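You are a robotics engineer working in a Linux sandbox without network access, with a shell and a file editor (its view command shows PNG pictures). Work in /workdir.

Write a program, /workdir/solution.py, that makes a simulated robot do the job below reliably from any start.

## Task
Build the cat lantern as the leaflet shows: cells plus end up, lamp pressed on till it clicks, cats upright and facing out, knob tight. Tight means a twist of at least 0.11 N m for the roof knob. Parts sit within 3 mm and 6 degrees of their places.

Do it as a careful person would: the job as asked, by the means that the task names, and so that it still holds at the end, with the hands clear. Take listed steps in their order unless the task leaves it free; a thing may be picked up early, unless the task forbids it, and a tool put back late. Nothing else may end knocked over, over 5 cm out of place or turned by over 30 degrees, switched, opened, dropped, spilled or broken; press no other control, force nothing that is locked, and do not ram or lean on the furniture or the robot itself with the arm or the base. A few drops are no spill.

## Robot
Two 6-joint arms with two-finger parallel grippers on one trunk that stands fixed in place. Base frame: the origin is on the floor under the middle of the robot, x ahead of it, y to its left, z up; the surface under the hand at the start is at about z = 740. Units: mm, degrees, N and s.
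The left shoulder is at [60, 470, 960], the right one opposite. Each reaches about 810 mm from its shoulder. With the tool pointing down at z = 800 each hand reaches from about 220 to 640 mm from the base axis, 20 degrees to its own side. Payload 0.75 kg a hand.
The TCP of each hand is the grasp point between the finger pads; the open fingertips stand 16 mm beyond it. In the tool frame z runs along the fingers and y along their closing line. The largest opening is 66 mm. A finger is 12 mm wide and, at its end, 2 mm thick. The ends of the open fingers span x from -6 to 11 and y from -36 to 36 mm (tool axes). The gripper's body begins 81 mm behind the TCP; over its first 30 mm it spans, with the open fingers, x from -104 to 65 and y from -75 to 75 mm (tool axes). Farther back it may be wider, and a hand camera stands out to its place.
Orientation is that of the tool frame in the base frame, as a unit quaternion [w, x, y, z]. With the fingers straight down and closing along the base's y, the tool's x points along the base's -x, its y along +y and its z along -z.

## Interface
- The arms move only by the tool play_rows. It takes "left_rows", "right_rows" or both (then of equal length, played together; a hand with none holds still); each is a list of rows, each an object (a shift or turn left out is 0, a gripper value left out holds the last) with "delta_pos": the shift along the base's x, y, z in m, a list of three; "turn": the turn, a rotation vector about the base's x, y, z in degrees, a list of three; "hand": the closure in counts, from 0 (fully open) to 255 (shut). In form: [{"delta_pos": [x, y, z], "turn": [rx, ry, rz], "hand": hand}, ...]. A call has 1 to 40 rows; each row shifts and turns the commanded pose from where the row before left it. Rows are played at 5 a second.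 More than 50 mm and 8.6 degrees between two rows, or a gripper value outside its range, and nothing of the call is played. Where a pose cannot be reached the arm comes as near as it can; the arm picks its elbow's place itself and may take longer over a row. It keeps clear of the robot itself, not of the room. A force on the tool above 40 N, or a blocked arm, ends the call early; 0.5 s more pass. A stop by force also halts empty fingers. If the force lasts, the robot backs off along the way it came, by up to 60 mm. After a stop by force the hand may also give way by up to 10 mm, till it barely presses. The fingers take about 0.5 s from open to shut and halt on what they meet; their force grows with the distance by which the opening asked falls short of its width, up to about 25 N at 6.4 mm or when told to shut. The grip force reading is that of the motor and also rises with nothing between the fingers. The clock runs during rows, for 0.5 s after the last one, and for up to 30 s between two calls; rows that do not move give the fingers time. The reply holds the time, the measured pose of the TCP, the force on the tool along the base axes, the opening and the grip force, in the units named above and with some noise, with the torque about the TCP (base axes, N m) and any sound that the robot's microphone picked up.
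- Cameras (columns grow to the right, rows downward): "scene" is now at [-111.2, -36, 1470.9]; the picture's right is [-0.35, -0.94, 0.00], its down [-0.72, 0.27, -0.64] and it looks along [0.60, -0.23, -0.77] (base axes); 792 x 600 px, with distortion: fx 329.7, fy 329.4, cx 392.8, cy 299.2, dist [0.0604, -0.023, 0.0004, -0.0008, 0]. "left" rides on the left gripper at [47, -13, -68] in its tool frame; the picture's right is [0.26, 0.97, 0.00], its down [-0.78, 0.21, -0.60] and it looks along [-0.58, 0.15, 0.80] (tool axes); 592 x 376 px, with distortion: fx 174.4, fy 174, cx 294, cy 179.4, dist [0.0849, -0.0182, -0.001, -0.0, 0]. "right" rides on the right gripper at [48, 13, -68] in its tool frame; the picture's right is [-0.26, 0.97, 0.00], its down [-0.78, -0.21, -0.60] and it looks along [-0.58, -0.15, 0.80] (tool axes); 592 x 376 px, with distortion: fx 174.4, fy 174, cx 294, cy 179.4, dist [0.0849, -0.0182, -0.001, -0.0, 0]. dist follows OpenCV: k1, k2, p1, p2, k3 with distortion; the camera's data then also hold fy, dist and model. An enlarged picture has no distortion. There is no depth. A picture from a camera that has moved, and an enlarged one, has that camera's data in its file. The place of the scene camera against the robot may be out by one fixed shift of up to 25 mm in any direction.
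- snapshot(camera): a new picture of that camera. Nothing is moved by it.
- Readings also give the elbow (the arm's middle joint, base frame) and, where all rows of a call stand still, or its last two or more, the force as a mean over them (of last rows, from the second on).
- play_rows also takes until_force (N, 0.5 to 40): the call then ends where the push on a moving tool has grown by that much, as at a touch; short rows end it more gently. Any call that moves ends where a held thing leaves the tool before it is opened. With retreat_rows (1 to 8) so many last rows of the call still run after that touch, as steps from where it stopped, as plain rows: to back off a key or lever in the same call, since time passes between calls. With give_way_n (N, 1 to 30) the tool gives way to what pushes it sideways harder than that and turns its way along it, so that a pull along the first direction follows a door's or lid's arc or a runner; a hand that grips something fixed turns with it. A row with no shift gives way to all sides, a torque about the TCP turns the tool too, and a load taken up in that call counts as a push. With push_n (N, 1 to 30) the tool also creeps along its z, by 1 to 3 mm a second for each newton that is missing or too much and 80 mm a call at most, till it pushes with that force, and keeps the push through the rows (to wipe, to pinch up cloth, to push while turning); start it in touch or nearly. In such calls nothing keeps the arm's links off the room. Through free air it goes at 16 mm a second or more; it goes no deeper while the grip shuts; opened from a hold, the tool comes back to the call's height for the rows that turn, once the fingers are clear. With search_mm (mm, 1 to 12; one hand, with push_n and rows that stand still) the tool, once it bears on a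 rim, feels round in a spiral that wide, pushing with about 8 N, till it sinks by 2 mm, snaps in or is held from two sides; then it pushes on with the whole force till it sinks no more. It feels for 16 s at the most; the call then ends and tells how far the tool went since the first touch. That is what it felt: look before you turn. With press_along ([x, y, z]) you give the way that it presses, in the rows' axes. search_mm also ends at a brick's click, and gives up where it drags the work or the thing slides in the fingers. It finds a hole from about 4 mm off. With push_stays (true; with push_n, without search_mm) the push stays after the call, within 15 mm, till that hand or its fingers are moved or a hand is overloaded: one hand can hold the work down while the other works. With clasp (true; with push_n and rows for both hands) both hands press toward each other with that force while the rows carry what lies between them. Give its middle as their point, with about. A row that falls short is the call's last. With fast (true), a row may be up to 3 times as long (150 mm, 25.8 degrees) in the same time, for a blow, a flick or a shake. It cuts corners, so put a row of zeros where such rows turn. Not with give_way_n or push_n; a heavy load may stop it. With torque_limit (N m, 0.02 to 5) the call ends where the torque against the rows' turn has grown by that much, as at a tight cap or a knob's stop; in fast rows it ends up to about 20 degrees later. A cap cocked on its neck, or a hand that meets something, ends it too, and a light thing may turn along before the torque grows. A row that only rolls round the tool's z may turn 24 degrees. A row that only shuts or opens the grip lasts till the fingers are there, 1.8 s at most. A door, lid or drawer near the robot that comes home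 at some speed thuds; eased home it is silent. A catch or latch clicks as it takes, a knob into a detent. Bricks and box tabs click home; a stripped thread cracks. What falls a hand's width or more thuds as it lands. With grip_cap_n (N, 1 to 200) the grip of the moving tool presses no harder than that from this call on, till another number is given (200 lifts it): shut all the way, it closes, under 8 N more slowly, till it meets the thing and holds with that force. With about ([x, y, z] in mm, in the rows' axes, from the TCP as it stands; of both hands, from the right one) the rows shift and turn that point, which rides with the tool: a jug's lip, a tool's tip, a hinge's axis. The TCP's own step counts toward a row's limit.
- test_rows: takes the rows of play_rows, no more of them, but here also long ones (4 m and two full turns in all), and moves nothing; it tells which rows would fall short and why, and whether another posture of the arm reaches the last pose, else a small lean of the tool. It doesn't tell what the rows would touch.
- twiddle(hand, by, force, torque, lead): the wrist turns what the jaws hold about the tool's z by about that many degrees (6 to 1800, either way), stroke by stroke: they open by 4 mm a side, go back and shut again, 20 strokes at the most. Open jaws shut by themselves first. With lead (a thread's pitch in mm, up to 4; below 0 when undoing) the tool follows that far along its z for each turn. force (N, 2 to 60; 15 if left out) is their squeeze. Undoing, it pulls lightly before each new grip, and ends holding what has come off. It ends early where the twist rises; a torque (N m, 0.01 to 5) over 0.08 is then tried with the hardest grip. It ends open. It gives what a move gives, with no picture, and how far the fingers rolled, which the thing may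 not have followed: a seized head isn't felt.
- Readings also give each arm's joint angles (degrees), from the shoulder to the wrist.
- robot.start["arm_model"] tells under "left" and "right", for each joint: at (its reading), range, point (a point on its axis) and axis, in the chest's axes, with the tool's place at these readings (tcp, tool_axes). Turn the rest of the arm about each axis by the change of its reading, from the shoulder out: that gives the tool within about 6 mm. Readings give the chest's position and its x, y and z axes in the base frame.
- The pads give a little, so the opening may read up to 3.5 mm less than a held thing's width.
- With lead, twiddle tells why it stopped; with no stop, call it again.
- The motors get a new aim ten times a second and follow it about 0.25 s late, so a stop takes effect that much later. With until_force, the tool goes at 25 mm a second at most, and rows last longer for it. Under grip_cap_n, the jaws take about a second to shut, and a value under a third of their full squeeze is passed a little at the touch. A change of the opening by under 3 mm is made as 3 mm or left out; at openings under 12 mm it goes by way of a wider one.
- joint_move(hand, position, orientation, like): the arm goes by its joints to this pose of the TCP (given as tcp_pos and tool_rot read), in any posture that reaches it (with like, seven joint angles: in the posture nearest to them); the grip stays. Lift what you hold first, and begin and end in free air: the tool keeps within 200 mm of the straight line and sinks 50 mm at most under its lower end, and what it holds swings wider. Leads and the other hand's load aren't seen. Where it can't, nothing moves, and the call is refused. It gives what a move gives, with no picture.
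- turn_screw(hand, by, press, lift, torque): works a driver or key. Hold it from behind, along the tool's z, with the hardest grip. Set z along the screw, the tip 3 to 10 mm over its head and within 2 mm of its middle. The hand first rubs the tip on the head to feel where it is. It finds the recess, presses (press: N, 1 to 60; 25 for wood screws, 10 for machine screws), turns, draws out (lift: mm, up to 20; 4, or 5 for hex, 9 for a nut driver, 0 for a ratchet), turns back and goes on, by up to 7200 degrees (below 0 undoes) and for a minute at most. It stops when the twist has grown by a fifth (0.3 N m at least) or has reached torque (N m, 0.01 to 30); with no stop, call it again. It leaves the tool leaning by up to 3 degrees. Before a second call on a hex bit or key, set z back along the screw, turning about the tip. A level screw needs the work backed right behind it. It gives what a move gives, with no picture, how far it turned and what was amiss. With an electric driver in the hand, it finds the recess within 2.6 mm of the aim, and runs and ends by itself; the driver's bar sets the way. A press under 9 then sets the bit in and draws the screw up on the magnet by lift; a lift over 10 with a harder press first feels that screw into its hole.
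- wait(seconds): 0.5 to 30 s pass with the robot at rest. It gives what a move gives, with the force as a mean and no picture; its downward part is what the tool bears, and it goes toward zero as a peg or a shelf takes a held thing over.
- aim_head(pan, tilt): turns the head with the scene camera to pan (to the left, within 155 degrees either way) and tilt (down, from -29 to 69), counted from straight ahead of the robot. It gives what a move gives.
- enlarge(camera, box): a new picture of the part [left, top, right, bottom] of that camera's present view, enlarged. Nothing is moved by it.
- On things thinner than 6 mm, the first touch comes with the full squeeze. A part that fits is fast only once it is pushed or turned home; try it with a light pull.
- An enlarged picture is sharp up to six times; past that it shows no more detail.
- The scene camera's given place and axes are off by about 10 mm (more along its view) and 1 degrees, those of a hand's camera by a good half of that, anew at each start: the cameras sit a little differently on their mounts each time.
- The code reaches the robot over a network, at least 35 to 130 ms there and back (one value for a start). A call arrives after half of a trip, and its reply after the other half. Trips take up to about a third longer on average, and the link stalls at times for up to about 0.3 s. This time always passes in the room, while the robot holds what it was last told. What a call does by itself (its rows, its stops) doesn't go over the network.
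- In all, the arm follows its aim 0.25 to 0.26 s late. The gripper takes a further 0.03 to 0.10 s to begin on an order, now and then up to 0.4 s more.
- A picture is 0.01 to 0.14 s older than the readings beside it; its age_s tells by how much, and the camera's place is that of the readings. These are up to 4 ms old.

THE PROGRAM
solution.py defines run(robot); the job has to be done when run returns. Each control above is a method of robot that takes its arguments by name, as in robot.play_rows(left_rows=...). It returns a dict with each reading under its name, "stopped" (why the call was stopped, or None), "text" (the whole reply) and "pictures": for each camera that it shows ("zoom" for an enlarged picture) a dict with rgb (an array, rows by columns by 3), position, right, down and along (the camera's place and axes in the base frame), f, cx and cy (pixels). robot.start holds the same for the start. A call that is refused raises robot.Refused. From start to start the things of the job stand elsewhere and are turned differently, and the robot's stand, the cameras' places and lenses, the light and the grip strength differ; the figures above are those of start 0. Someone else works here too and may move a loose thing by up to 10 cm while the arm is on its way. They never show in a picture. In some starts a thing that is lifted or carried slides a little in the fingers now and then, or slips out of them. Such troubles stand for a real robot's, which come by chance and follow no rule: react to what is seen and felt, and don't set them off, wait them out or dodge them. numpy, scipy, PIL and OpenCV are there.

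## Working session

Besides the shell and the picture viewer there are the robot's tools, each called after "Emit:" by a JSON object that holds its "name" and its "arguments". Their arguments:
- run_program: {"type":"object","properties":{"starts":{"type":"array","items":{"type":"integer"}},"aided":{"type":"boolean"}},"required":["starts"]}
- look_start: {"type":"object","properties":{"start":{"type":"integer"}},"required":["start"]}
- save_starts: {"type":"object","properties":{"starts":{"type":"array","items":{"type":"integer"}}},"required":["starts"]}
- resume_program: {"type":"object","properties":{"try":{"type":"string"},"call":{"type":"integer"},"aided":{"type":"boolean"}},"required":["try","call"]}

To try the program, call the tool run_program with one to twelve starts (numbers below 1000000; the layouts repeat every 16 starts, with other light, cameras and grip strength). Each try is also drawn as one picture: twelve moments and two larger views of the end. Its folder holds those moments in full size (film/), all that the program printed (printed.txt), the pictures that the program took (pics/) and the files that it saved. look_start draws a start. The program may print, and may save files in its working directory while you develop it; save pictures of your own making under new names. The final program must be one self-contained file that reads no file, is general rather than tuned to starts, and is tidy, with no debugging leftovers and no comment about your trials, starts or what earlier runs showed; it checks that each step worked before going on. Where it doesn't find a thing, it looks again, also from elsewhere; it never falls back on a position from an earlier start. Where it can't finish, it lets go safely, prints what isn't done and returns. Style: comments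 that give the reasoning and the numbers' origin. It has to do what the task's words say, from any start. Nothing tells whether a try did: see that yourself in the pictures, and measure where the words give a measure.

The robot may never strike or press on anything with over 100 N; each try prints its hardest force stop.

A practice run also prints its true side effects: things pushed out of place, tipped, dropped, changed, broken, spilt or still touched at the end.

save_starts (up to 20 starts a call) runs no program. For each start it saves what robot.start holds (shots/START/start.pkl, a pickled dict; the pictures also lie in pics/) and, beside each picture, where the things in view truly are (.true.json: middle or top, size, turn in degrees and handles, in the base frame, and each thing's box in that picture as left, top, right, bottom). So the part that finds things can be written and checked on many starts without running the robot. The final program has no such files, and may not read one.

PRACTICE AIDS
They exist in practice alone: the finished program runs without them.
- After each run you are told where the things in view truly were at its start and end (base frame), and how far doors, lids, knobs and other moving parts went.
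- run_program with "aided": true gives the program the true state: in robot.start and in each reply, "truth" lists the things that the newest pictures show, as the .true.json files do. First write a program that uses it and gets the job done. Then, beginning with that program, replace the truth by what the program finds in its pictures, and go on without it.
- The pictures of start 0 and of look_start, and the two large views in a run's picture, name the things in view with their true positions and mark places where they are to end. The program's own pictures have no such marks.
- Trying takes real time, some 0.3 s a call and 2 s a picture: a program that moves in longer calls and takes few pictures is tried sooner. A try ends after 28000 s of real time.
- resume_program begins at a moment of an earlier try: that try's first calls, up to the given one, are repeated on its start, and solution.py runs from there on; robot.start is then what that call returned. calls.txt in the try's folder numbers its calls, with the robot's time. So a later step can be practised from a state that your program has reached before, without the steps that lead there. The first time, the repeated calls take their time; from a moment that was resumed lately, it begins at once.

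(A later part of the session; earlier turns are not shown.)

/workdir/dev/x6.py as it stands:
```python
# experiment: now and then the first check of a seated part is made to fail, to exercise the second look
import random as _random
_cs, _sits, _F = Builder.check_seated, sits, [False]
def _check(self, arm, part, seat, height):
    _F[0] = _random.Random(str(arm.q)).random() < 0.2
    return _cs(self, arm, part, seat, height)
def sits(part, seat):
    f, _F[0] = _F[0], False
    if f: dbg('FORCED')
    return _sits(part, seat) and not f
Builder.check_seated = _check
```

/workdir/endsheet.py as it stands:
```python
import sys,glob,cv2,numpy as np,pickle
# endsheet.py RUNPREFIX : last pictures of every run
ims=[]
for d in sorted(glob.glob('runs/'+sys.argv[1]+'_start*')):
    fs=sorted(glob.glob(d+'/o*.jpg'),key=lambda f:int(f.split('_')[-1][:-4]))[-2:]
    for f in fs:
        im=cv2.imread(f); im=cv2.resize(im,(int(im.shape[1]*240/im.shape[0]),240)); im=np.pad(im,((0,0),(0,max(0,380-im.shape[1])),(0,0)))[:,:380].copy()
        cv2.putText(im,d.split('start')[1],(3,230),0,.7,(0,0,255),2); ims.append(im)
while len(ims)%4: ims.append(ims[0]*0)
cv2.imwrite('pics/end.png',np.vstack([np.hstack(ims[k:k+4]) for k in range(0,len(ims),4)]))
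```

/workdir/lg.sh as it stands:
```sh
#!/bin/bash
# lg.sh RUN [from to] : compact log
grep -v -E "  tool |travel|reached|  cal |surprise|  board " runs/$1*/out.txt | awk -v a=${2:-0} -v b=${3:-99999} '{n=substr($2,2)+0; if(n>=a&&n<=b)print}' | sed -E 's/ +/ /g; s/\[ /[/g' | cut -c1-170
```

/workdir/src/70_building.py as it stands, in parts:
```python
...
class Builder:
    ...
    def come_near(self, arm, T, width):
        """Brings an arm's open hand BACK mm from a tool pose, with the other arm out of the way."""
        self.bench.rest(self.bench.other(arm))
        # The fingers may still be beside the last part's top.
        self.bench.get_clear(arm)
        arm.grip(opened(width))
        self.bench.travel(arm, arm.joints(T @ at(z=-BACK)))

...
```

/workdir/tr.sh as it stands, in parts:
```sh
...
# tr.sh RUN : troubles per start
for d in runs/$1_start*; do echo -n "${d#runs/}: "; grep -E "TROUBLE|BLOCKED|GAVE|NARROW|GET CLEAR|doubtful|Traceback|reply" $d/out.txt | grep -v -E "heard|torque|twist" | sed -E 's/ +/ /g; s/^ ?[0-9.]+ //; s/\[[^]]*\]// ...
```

```bash
cd /workdir; diff -rq src old/src_027; for d in runs/027_start*; do echo -n "${d#runs/}: "; grep -E "TROUBLE|BLOCKED|GAVE|NARROW|doubtful|Traceback|reply" $d/out.txt | grep -v -E "heard|torque|twist" | sed -E 's/ +/ /g; s/^ ?[0-9.]+ //; s/\[[^]]*\]//g' | cut -c1-90 | awk '{printf "%s | ", $0} END{print ""}' | cut -c1-900; done; grep -c "GET CLEAR" runs/027_start*/out.txt | tr '\n' ' '; python endsheet.py 027
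```

```text
027_start172: 
027_start173: 
027_start174: #507 BLOCKED panel | #828 reply play_rows stopped in row 7 (right hand): the held thing left the tool; the comm | #828 TROUBLE the right arm met something on its way | #849 TROUBLE the top frame is not where it was | 
027_start175: #390 BLOCKED post | 
027_start176: #155 travel left  2 104 0.72 0.46 NARROW | #173 travel left  2 117 0.51 0.38 NARROW | 
027_start177: #53 doubtful knob 0.49  20.12 | #277 TROUBLE the diffuser is not where it was | #291 doubtful diffuser 0.56  179.45 | 
027_start178: #865 TROUBLE the knob is not where it was | #929 TROUBLE knob e(f'the fingers did not get hold of the {part.kind.name}') | 
027_start179: #203 BLOCKED lamp | #302 BLOCKED post | 
027_start180: #51 doubtful cell 0.52  0.21 | #53 doubtful knob 0.44  61.07 | #96 travel left  3 106 1.66 0.33 NARROW | 
027_start181: 
027_start184: 
027_start187: #53 doubtful cell 0.53  89.83 | #347 BLOCKED post | #539 travel left  2 127 2.32 0.24 NARROW | 
runs/027_start172/out.txt:0 runs/027_start173/out.txt:1 runs/027_start174/out.txt:0 runs/027_start175/out.txt:0 runs/027_start176/out.txt:0 runs/027_start177/out.txt:2 runs/027_start178/out.txt:1 runs/027_start179/out.txt:1 runs/027_start180/out.txt:0 runs/027_start181/out.txt:0 runs/027_start184/out.txt:1 runs/027_start187/out.txt:1 
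```

```bash
cd /workdir; for d in runs/027_start*; do grep -A8 "LOOK AGAIN" $d/out.txt | grep -E "LOOK AGAIN|measure|SEATED" | sed -E 's/ +/ /g; s/\[ /[/g' | cut -c1-130 | awk -v d=${d: -3} '/LOOK AGAIN/{printf "\n%s %s",d,$0; f=1; next} f&&/measure/{sub(/.*measure [a-z ]+/,""); sub(/\] \[.*/,"]"); printf " | %s",$0; next} f&&/SEATED/{sub(/.*SEATED [a-z ]+/,""); printf " | %s",$0; f=0}'; done; echo; grep -c FORCED runs/027_start*/out.txt | tr '\n' ' '
```

```text
172  307.5 #183 LOOK AGAIN lamp True [-0.1 0.03 0.9 0.06 -0.01 -0.2 ] | [(0.8, 233), (0.91, 405)] | [0.05 -0.1 0.85 -0.01 -0.24 0.32]
172  374.9 #237 LOOK AGAIN diffuser True [-0.06 0.52 0.08 -0.17 0.24 0.74] | [(0.94, 177)] | [0.03 0.49 0.34 0.01 0.27 0.85]
172  574.5 #383 LOOK AGAIN post True [-0.18 0.15 -0.34 0.07 -0.02 0.43] | [(0.6, 320), (0.78, 435)] | [-0.1 0.16 -0.07 0.17 -0.07 0.25]
172  679.8 #455 LOOK AGAIN post True [0.13 -0.2 0.26 -0.01 -0.01 0.03] | [(0.54, 13), (0.66, 507)] | [-0.05 0.09 0.8 0.12 -0.21 0.32]
172  798.1 #536 LOOK AGAIN panel True [-0.97 -0.24 -0.47 -1.03 0.73 0.83] | [(0.73, 71), (0.93, 127)] | [0.49 0.29 0.79 -0.28 -0.07 0.54]
173  236.8 #104 LOOK AGAIN cell True [-0.22 -0.29 -0.21 -0.4 0.01 -0.04] | [(0.74, 190)] | [-0.72 0.08 0.21 -0.26 0.22 -0.11]
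173  709.3 #438 LOOK AGAIN post True [0.16 0.08 -0.24 -0.03 -0.12 0.15] | [(0.82, 538)] | [0.44 0.35 0.19 0.17 -0.05 1.66]
173 1286.8 #792 LOOK AGAIN panel True [-0.2 0.23 0.73 -0.54 0.03 -0.14] | [(0.82, 17), (0.85, 88)] | [-1.08 -0.11 0.74 -0.09 1.13 0.24]
173 1416.6 #891 LOOK AGAIN knob True [-0.71 0.07 7.57 -0.15 -0. 0.39] | [(0.8, 94), (0.9, 172)] | [-0.25 -0.27 7.21 -0.25 -0.12 0.15]
174  274.8 #141 LOOK AGAIN cell True [-0.31 -0.19 -0.24 0.02 0.05 -0.01] | [(0.81, 57), (0.9, 155)] | [-0.21 -0.22 -0.15 0.12 0.16 0.04]
174  319.5 #178 LOOK AGAIN cell True [-0.24 -0.42 -0.18 -0.04 0.14 0.02] | [(0.95, 21), (0.92, 186)] | [-0.21 -0.26 -0.19 -0.08 0.24 -0.01]
174  598.0 #395 LOOK AGAIN post True [0.1 0.33 -0.01 0.03 0.04 -0.65] | [(0.83, 6), (0.9, 635)] | [-0. -0.18 0.65 0.21 -0.19 0.17]
174  647.6 #430 LOOK AGAIN post True [-0.21 0.15 -0.03 -0.12 0.03 0.26] | [(0.6, 282), (0.74, 422)] | [-0.37 0.3 -0.02 0.12 0.15 0.2 ]
174  712.0 #477 LOOK AGAIN post True [-0.39 0.01 -0.24 -0.33 -0.22 2.05] | [(0.13, 38), (0.77, 502)] | [-0.16 -0.07 0.87 0.65 0.15 -0.2 ]
174  876.1 #586 LOOK AGAIN panel True [-0.17 -0.03 0.28 0.1 0.1 0.05] | [(0.8, 5), (0.98, 103)] | [-0.11 0.47 0.89 -0.48 0.6 0.85]
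174  975.7 #646 LOOK AGAIN panel True [0.61 0.13 0.04 0.17 -0.4 -0.05] | [(0.94, 66), (0.95, 113)] | [0.43 0.08 0.65 0.4 -0.44 0.56]
175  312.9 #185 LOOK AGAIN lamp True [0.17 -0.21 0.95 0.06 0.09 -0.2 ] | [(0.7, 203), (0.9, 399)] | [0.23 -0.32 0.98 0.04 -0.05 -0.02]
175  781.3 #528 LOOK AGAIN panel True [-0.61 -0.06 -0.42 -0.04 0.61 0.99] | [(0.93, 60), (0.92, 169)] | [-0.58 -0.27 0.43 0.51 0.78 0.92]
175  932.9 #630 LOOK AGAIN panel True [-0.21 -0.14 0.35 0.07 -0.21 0.25] | [(0.98, 61), (0.94, 113)] | [-0.16 0.01 0.5 -0.18 -0.37 0.16]
176  759.0 #454 LOOK AGAIN post True [-0.23 0.3 0.21 0.09 0.14 0.25] | [(0.39, 71), (0.7, 419)] | [-0.26 0.13 0.4 0.14 -0.07 1. ]
176  941.5 #572 LOOK AGAIN panel True [0.43 0.01 -0.01 0.05 0.08 0.38] | [(0.95, 55), (0.97, 148)] | [0.68 0.34 1.03 -0.33 -0.4 -0.47]
177  621.0 #380 LOOK AGAIN post True [-0.43 0.17 0.07 0.32 0.11 0.01] | [(0.39, 130), (0.72, 428)] | [-0.15 0.3 0.07 0.26 -0. -0.6 ]
177 1518.6 #1005 LOOK AGAIN knob True [-0.3 0.25 7.53 0.25 -0.51 0.39] | [(0.8, 90), (0.92, 174)] | [-1.2 0.61 7.94 0.24 -0.06 -0.13]
178  381.5 #214 LOOK AGAIN cell True [0.3 -0.03 -0.1 -0.2 -0.18 -0. ] | [(0.95, 21), (0.89, 163)] | [0.13 0.02 -0.09 0.14 -0.08 0.03]
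178 1267.0 #821 LOOK AGAIN top frame True [-0.34 -0.34 -0.37 -0.11 -0.06 -0.14] | [(0.86, 769), (0.83, 1011)] | [-0.26 -0.39 -0.48 -0.1 -0.15 -0.18]
179  232.6 #117 LOOK AGAIN cell True [0.07 -0.22 -0.33 0.07 -0.21 -0.03] | [(0.58, 26), (0.91, 159)] | [-0.18 -0.24 -0.21 0.11 -0.15 0.07]
179  369.6 #222 LOOK AGAIN lamp True [-0.07 -0.06 1.31 0.07 0.23 0.3 ] | [(0.88, 16), (0.92, 434)] | [-0.01 0.05 1.34 0.03 0.05 0.15]
179  396.0 #242 LOOK AGAIN lamp True [0.14 -0.18 -0.4 -0.33 0.07 -0.44] | [(0.46, 74), (0.91, 422)] | [0.37 0.02 -0.32 0.04 -0.1 -0.11]
179  722.6 #471 LOOK AGAIN post True [-0.08 0.22 -0.18 -0.31 0.18 0.46] | [(0.74, 53), (0.78, 548)] | [0.15 -0.12 0.28 -0.33 -0.14 0.42]
179  964.7 #632 LOOK AGAIN panel True [0.17 -0.15 1.08 0.36 -0.25 -0.29] | [(0.91, 65), (0.79, 120)] | [0.33 -0.39 1.14 -0.01 -0.68 -0.23]
179 1028.6 #670 LOOK AGAIN panel True [-0.84 0.09 2.69 -0.23 0.47 -0.14] | [(1.0, 46), (0.94, 109)] | [-0.01 0.45 0.82 0.13 -0.54 -0.15]
180  665.0 #390 LOOK AGAIN post True [0.17 -0.35 0.67 0.34 0.19 1.65] | [(0.59, 54), (0.9, 444)] | [-0.22 -0.2 0.28 0.07 0.52 2.19]
180  720.2 #427 LOOK AGAIN post True [-0.12 -0.45 0.63 0.19 0.36 0.49] | [(0.54, 37), (0.76, 402)] | [0.01 0.12 2.11 0.61 -0.04 -0.54]
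180 1309.0 #828 LOOK AGAIN panel True [-0.11 0.03 0.75 -0.22 -0.5 -0.16] | [(0.9, 21), (0.92, 89)] | [0.07 0.02 0.85 0.07 0.05 -0.17]
180 1401.8 #900 LOOK AGAIN roof True [0.23 0.46 -0.1 -0.11 0.1 -0.12] | [(0.71, 372), (0.84, 482)] | [0.29 0.42 -0.22 -0.18 0.11 -0.21]
181  609.6 #402 LOOK AGAIN post True [0.33 0.53 0.03 0.21 -0.05 -0.35] | [(0.52, 96), (0.73, 431)] | [0.2 0.36 0.4 0.08 0.07 -0.62]
181  664.1 #437 LOOK AGAIN post True [-0.04 0.15 0.2 0.01 0.03 0.2 ] | [(0.75, 114), (0.79, 572)] | [-0. -0.07 0.11 0.12 -0.03 -0.09]
181  785.4 #514 LOOK AGAIN panel True [-0.21 0.53 0.09 0.05 0.13 -0.54] | [(0.92, 103)] | [-0.41 -0.53 1.42 1.25 0.5 -1.58]
181  852.8 #558 LOOK AGAIN panel True [0.03 0.69 0.21 -0.27 0.03 0.08] | [(0.83, 6), (0.91, 90)] | [-0.82 0.05 0.68 0.17 0.55 -0.07]
181  913.8 #600 LOOK AGAIN panel True [-0.5 0.13 0.53 0.34 -0.1 0.01] | [(1.0, 123)] | [0.01 -0.34 0.97 0.33 0.2 0.74]
181 1084.4 #706 LOOK AGAIN panel True [-0.26 0.26 0.37 -0.17 -0.05 0.31] | [(1.0, 10), (0.98, 131)] | [-0.99 0.58 0.86 0.01 1.03 0.53]
184  272.3 #138 LOOK AGAIN cell True [-0.05 -0.14 0.3 0.13 0.22 -0.02] | [(0.85, 159)] | [-0.07 -0.4 -0.06 0.05 0.15 0. ]
184  395.3 #235 LOOK AGAIN lamp True [0.02 -0.13 1.1 0.02 -0.13 -0.13] | [(0.88, 117), (0.89, 400)] | [0.03 -0.15 1.06 0.01 -0.08 0.28]
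184  515.6 #326 LOOK AGAIN post True [0.14 -0.72 -0.3 -0.19 0.14 0.46] | [(0.83, 75), (0.82, 482)] | [0.46 -0.28 0.22 0.18 -0.22 -0.78]
184 1070.6 #692 LOOK AGAIN panel True [0.51 0. 0.54 -0.04 -0.25 0.91] | [(0.91, 142)] | [1.1 0.11 0.9 -0.24 -0.99 0.44]
184 1146.2 #741 LOOK AGAIN panel True [-0.19 -0.26 0.56 -0.28 0.17 0.48] | [(0.63, 65), (0.97, 91)] | [-0.26 -0.04 0.61 -0.3 0.17 0.4 ]
184 1216.8 #785 LOOK AGAIN panel True [0.66 -0.45 -0.63 -0.16 0.32 -0.15] | [(0.67, 86), (0.98, 152)] | [-0.5 -0.1 0.28 0.09 0.59 0.09]
184 1445.0 #955 LOOK AGAIN knob True [0.12 0.3 7.12 -0.34 -0.35 0.29] | [(0.86, 104), (0.94, 188)] | [-0.24 0.55 7.37 -0.06 0.02 0.28]
187  492.1 #289 LOOK AGAIN diffuser True [0.38 0.03 0.06 0.21 0.38 -0.52] | [(0.99, 90), (0.93, 142)] | [0.23 -0.13 0.33 0.19 -0.04 -0.56]
187 1244.4 #778 LOOK AGAIN panel True [0.23 0.15 0.97 -0.09 -0.17 0.74] | [(0.95, 44), (0.97, 148)] | [0.18 0.08 1.24 -0.43 -0.57 -0. ]
187 1747.5 #1072 LOOK AGAIN knob True [0.35 -0.4 -0.42 0.59 -0.6 0.01] | [(0.9, 68), (0.92, 172)] | [0.25 -1.04 0.27 -0.02 0.02 0.18]
runs/027_start172/out.txt:5 runs/027_start173/out.txt:4 runs/027_start174/out.txt:7 runs/027_start175/out.txt:3 runs/027_start176/out.txt:2 runs/027_start177/out.txt:2 runs/027_start178/out.txt:2 runs/027_start179/out.txt:6 runs/027_start180/out.txt:4 runs/027_start181/out.txt:6 runs/027_start184/out.txt:7 runs/027_start187/out.txt:3 
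```

View /workdir/pics/end.png

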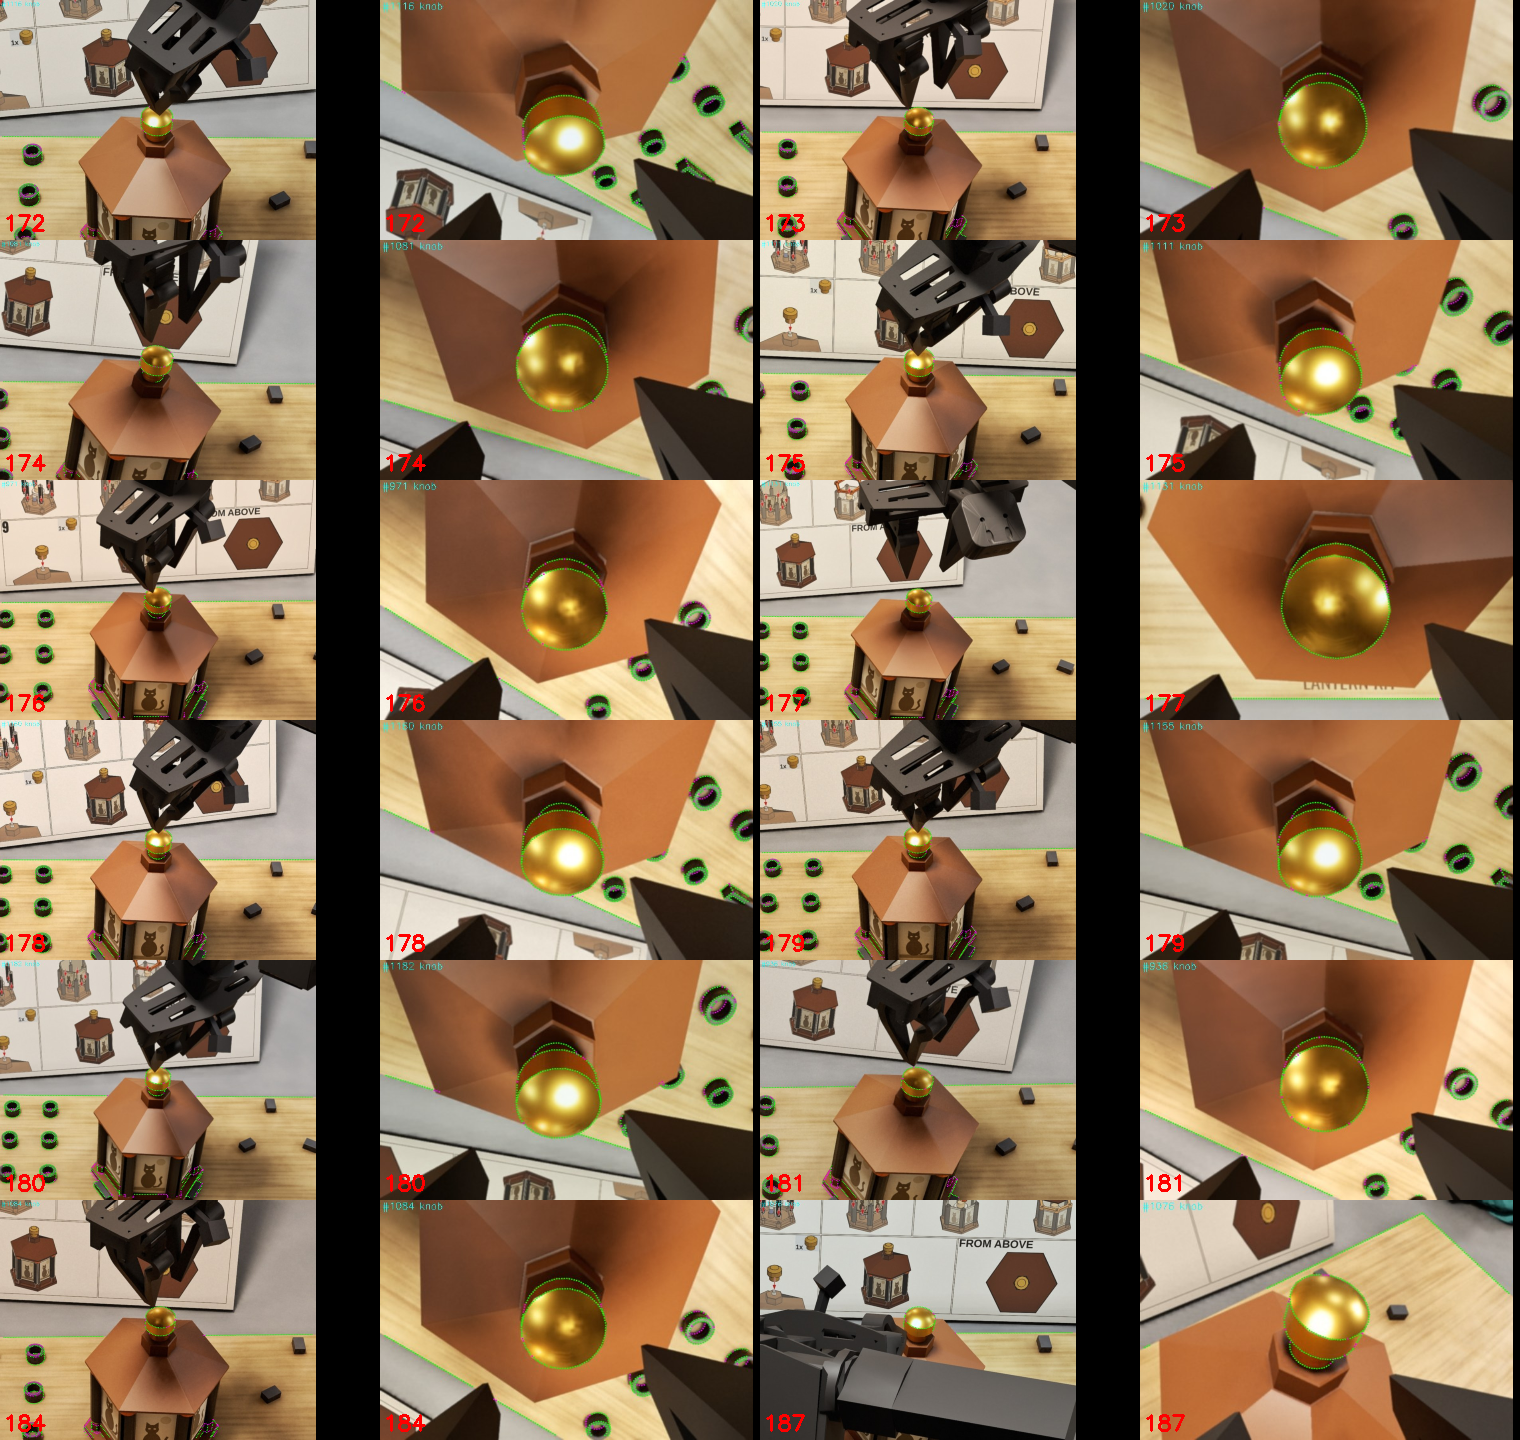

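```bash
cd /workdir
./lg.sh 027_start174 820 900 | cut -c1-190; echo; ./lg.sh 027_start178 855 940 | cut -c1-190
```

```text
1241.6 #823 measure top frame [(0.83, 857), (0.78, 940)] [0.79 0.74] [0.32 0.18 0.09 -0.06 -0.1 0.07]
1247.6 #826 gripped top frame 9.00 [-0.54 -0.52 -1.48 0.1 -0.1 -0.13] [0.9 0.2 0. ]
1249.6 #827 bring right 0.01 0 inf inf
1252.6 #828 reply play_rows stopped in row 7 (right hand): the held thing left the tool; the commanded pose is now the measured one []
1252.6 #828 TROUBLE the right arm met something on its way
1271.5 #843 found top frame 0.74 [82.17 -183.08 4.82] 0.82
1271.5 #843 CHOSE top frame [82.17 -183.08 4.82] right tilt 0.00 [23.38 -40.5 5.5 ]
1291.2 #849 measure top frame [(0.73, 807), (0.18, 931)] [0.34 0.3 ] [0.66 -0.64 -0.8 -0.31 0.02 -0.05]
1291.2 #849 TROUBLE the top frame is not where it was
1308.5 #862 found top frame 0.79 [77.5 -180.55 9.7 ] 0.40
1308.5 #862 CHOSE top frame [77.5 -180.55 9.7 ] right tilt 0.00 [-23.38 -40.5 5.5 ]
1326.5 #867 measure top frame [(0.84, 845), (0.73, 932)] [0.71 0.68] [-1.33 0.77 1.5 -0.11 0.33 -0.34]
1328.7 #871 measure top frame [(0.84, 844), (0.79, 948)] [0.73 0.68] [-0.07 0.05 0.18 0.02 0.08 0.01]
1334.5 #874 gripped top frame 9.00 [0.04 -0.61 -0.66 0.19 -0.01 -0.12] [2.3 0.7 -0.1]
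1336.5 #875 bring right 0.20 0 inf inf
1341.2 #879 measure top frame [(0.78, 780), (0.77, 435)] [0.72 0.67] [-0.33 0.02 -0.06 0.44 0.13 0.12]
1344.5 #880 down 12 0 [-0.53 -0.64 -0.47] [-4. -2.7 -2.8]
1344.5 #884 measure top frame [(0.79, 755), (0.75, 432), (0.76, 448)] [0.77 0.71] [-0.01 0.04 0.04 -0.05 0.16 0.05]
1344.5 #884 line [-1.2 -0.77 0. -0.21 0.1 -0.09] 12.04
1348.7 #885 down 3.00 0 [-0.24 0.07 -0.62] [9.3 5.6 -0.6]
1348.7 #889 measure top frame [(0.82, 732), (0.79, 431), (0.77, 440)] [0.78 0.73] [-0.02 0.04 0.06 -0.12 -0.03 -0.02]
1348.7 #889 line [-0.35 -0.09 0. -0.16 0.01 -0.07] 2.45
1351.9 #890 down 0 0 [-0.35 -0.08 -0.15] [8.6 5.3 -0.9]
1353.4 #891 down -1 2 [-0.14 0.13 0.93] [4.9 2.7 0.3]
1357.6 #897 measure top frame [(0.82, 883), (0.79, 935)] [0.79 0.74] [-0.07 0.25 -0.49 -0.09 -0.08 0.01]
1357.6 #897 SEATED top frame [-0.29 0.26 -0.49 -0.09 -0.08 0.34]
1357.6 #897 mem 288
1357.6 #897 CHOSE roof [-118.82 -313.11 29.72] right tilt 0.00 [0. 0. 41.5]

1308.7 #860 measure roof [(0.8, 446), (0.89, 461)] [0.84] [-0.56 0.16 -0.31 -0.17 -0.07 -0.19]
1308.7 #860 SEATED roof [-1.14 0.09 -0.31 -0.17 -0.07 0.33]
1308.7 #860 mem 276
1308.7 #860 CHOSE knob [-65.64 -105.97 13.21] right tilt 15.00 [-0. -0. 17.]
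1316.2 #865 measure knob [(0.17, 70), (0.12, 176)] [0.11 0.1 ] [0.2 -1.71 0.02 0.53 0.6 0.09]
1316.2 #865 TROUBLE the knob is not where it was
1333.8 #879 found knob 0.63 [-63.91 -188.05 13.2 ] 0.05
1333.8 #879 CHOSE knob [-63.91 -188.05 13.2 ] right tilt 15.00 [0. 0. 17.]
1344.4 #884 measure knob [(0.75, 79), (0.97, 199)] [0.86] [-0.46 0.2 0.52 -0.07 0.03 -0.61]
1346.4 #888 measure knob [(0.75, 79), (0.98, 198)] [0.87] [0.18 -0.09 -0.25 0. -0.08 1.98]
1352.1 #891 gripped knob 25.40 [-0.64 1.9 -0.05 -0.3 -0.05 0.08] [0. 0.4 -0.8]
1354.2 #892 bring right 0.27 0 4.59 inf
1358.8 #896 measure knob [(0.82, 57), (0.83, 177)] [0.78 0.72] [-0.86 -0.06 0.14 -0.54 0.15 1.53]
1361.4 #897 down 14.30 0 [-1.06 0.47 -0.21] [11.5 11.9 0.4]
1361.4 #901 measure knob [(0.79, 56), (0.79, 175), (0.81, 240)] [0.79 0.72] [-0.03 0.05 0.06 0.09 0.03 0.33]
1361.4 #901 line [-1.72 0.92 0. 0.16 0.34 0.7 ] 14.41
1364.3 #902 down 9.50 0 [0.18 0.34 0.5 ] [-1.6 -2. -1.4]
1365.9 #903 down 8.50 2 [1.02 1.24 -1.05] [7.6 7.2 1.3]
1365.9 #907 measure knob [(0.71, 56), (0.8, 177), (0.84, 229)] [0.8 0.75] [0.02 -0.02 -0.06 -0.17 0.12 -0.32]
1365.9 #907 line [0.1 -0.02 0. -0.04 -0.23 0.58] 7.27
1368.3 #908 down 7.50 0 [-0.17 -0.4 -0.05] [-5.4 -4.8 -2. ]
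1369.7 #909 down 6.50 2 [0.86 0.01 1.46] [5.5 4.2 -0.5]
1372.5 #910 STROKE right 32 [0.56 -0.49 149.26] [46.72 39.3 56.79 -12.61 69.21 35.7 ] 0.05 [5.5 5.7 -0.6] False
1376.0 #916 measure knob [(0.89, 89), (0.94, 190)] [0.87] [0.34 0.02 -0.3 -0.32 -0.08 -0.03]
1376.0 #916 SEATED knob [-0.15 -0.26 7.2 -0.32 -0.08 -0.58]
1382.9 #921 measure knob [(0.89, 94), (0.93, 199)] [0.87] [-0.24 -0.01 0.36 0.16 -0.11 -0.43]
1396.4 #929 TROUBLE knob e(f'the fingers did not get hold of the {part.kind.name}')
1399.6 #934 measure knob [(0.86, 95), (0.94, 201)] [0.87] [-0.12 0.04 0.07 0.05 0.03 -0.02]
1405.8 #937 gripped knob 26.00 [0.01 0.26 -1.12 -0.18 0.04 0.08] [16.2 11.1 3.6]
1405.8 #937 KNOB 7.63 0.06 lean 25.02 False
1410.2 #938 STROKE right 128 [-0.74 -0.28 149.21] [52.14 40.99 55.51 -27.69 73.23 72.63] 0.01 [-9.2 -11.9 -3.5] False
```

```bash
cd /workdir; for d in runs/{019,020,023,025,026,027}_start*; do [ -f $d/out.txt ] && awk -v d=${d#runs/} '/CHOSE/{k=$4} /left the tool/{print d, $2, "LEFT", k} /not where it was/{print d,$2,"LOST",$5} /turned in the fingers/{print d,$2,"TURNED",$5}/cannot be made out/{print d,$2,"UNSEEN",$5} /has moved/{print d,$2,"MOVED",$5} /GAVE UP/{print d,$0}' $d/out.txt; done | awk '{a[$1]=a[$1]" | "$2" "$3" "$4" "$5" "$6" "$7" "$8} END{for(k in a) print k, a[k]}' | sed -E 's/ +/ /g' | sort | cut -c1-260
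```

```text
019_start51 | #704 UNSEEN post | #757 UNSEEN post | #764 UNSEEN post | #771 UNSEEN post | #813 UNSEEN post | #820 UNSEEN post | #827 UNSEEN post | #834 UNSEEN post | #834 UNSEEN the | 1064.1 #834 GAVE UP the post cannot
019_start52 | 128.2 #56 GAVE UP a cell is
019_start59 | #178 LOST cell 
019_start62 | #877 LOST knob 
020_start64 | #328 MOVED post | #588 MOVED post | #767 MOVED post 
020_start74 | #948 LEFT knob 
020_start77 | #875 LEFT knob | #875 LOST knob 
023_start81 | 73.2 #25 GAVE UP the left camera
023_start84 | 290.2 #114 GAVE UP no clear way
023_start85 | #754 LOST knob 
023_start86 | #340 MOVED post | #345 MOVED post 
023_start88 | #795 LEFT top | #816 LOST top 
023_start89 | 315.7 #96 GAVE UP a cell is
023_start93 | #404 UNSEEN post | #886 LOST knob 
025_start96 | #672 LOST panel | 1201.2 #743 GAVE UP no hand can
026_start165 | #700 LEFT top | #740 LEFT top 
026_start168 | #605 LOST panel | #639 LEFT panel | #770 LOST panel | #873 LOST panel | #1081 LOST panel | #1315 LOST panel | #1412 LOST panel | 4066.1 #1591 GAVE UP a panel is
026_start169 | #754 LOST roof 
026_start170 | #229 LOST diffuser 
027_start174 | #828 LEFT top | #849 LOST top 
027_start177 | #277 LOST diffuser 
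027_start178 | #865 LOST knob 
Joint readings: right = my q; left = my q with joints 1,4,6 negated. Posts: 3-fold symmetric, roundish, 3 grooves, conical pin on top; sockets truncated triangles.
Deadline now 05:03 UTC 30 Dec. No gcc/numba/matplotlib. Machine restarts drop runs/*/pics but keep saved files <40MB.
Plan: src/*.py concatenated by build.py into solution.py. World frame = lantern base centre on board top. Model-based edge fitting (meshes), online arm calibration.
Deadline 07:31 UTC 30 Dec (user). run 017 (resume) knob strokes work
run 018 (32..46 subset): 32,39,40,42 BUILT; 36 knob blocked; 7 of 12 'simulator could not run' (died in search step; memory?). 5 parallel = 87 min. used starts 32-37,39,40,42,43,45,46
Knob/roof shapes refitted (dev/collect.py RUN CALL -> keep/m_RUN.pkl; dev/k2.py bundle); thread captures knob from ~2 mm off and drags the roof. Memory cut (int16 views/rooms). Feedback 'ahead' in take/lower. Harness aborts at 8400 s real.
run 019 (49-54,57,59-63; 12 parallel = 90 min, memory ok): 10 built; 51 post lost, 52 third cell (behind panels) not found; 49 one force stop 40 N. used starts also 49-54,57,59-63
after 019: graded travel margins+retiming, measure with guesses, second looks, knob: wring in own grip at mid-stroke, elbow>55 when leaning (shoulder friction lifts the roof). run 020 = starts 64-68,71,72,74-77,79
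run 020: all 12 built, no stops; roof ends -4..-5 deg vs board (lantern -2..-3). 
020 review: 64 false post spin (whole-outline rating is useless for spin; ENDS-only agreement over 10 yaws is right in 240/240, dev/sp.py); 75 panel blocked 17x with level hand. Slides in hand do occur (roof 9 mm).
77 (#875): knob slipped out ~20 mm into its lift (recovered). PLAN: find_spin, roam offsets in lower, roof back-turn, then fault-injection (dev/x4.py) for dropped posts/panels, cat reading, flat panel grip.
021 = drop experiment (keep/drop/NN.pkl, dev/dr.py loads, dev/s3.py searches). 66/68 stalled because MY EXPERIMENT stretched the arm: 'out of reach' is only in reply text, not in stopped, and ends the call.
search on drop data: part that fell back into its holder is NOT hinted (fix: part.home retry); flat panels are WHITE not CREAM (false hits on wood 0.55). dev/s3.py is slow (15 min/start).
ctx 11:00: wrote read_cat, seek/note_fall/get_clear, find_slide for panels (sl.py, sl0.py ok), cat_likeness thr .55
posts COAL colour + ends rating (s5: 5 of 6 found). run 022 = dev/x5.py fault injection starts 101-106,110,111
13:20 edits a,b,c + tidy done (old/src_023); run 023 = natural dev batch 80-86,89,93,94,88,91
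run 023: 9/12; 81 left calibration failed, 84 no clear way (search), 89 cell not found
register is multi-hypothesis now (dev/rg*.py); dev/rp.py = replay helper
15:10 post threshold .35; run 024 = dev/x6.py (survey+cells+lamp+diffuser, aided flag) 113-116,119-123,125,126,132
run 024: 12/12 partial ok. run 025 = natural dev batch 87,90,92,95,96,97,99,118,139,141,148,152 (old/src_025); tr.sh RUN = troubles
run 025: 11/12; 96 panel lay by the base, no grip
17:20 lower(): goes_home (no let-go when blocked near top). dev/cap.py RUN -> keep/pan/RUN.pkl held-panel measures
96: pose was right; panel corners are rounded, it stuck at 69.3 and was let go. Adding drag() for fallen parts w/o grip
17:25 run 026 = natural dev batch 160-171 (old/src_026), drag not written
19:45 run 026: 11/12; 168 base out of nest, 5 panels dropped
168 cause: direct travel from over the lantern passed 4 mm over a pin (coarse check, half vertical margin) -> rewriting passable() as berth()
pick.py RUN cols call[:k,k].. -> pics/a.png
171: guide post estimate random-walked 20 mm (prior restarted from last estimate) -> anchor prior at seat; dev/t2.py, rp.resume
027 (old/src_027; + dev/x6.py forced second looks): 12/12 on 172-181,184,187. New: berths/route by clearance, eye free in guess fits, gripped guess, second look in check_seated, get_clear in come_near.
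```

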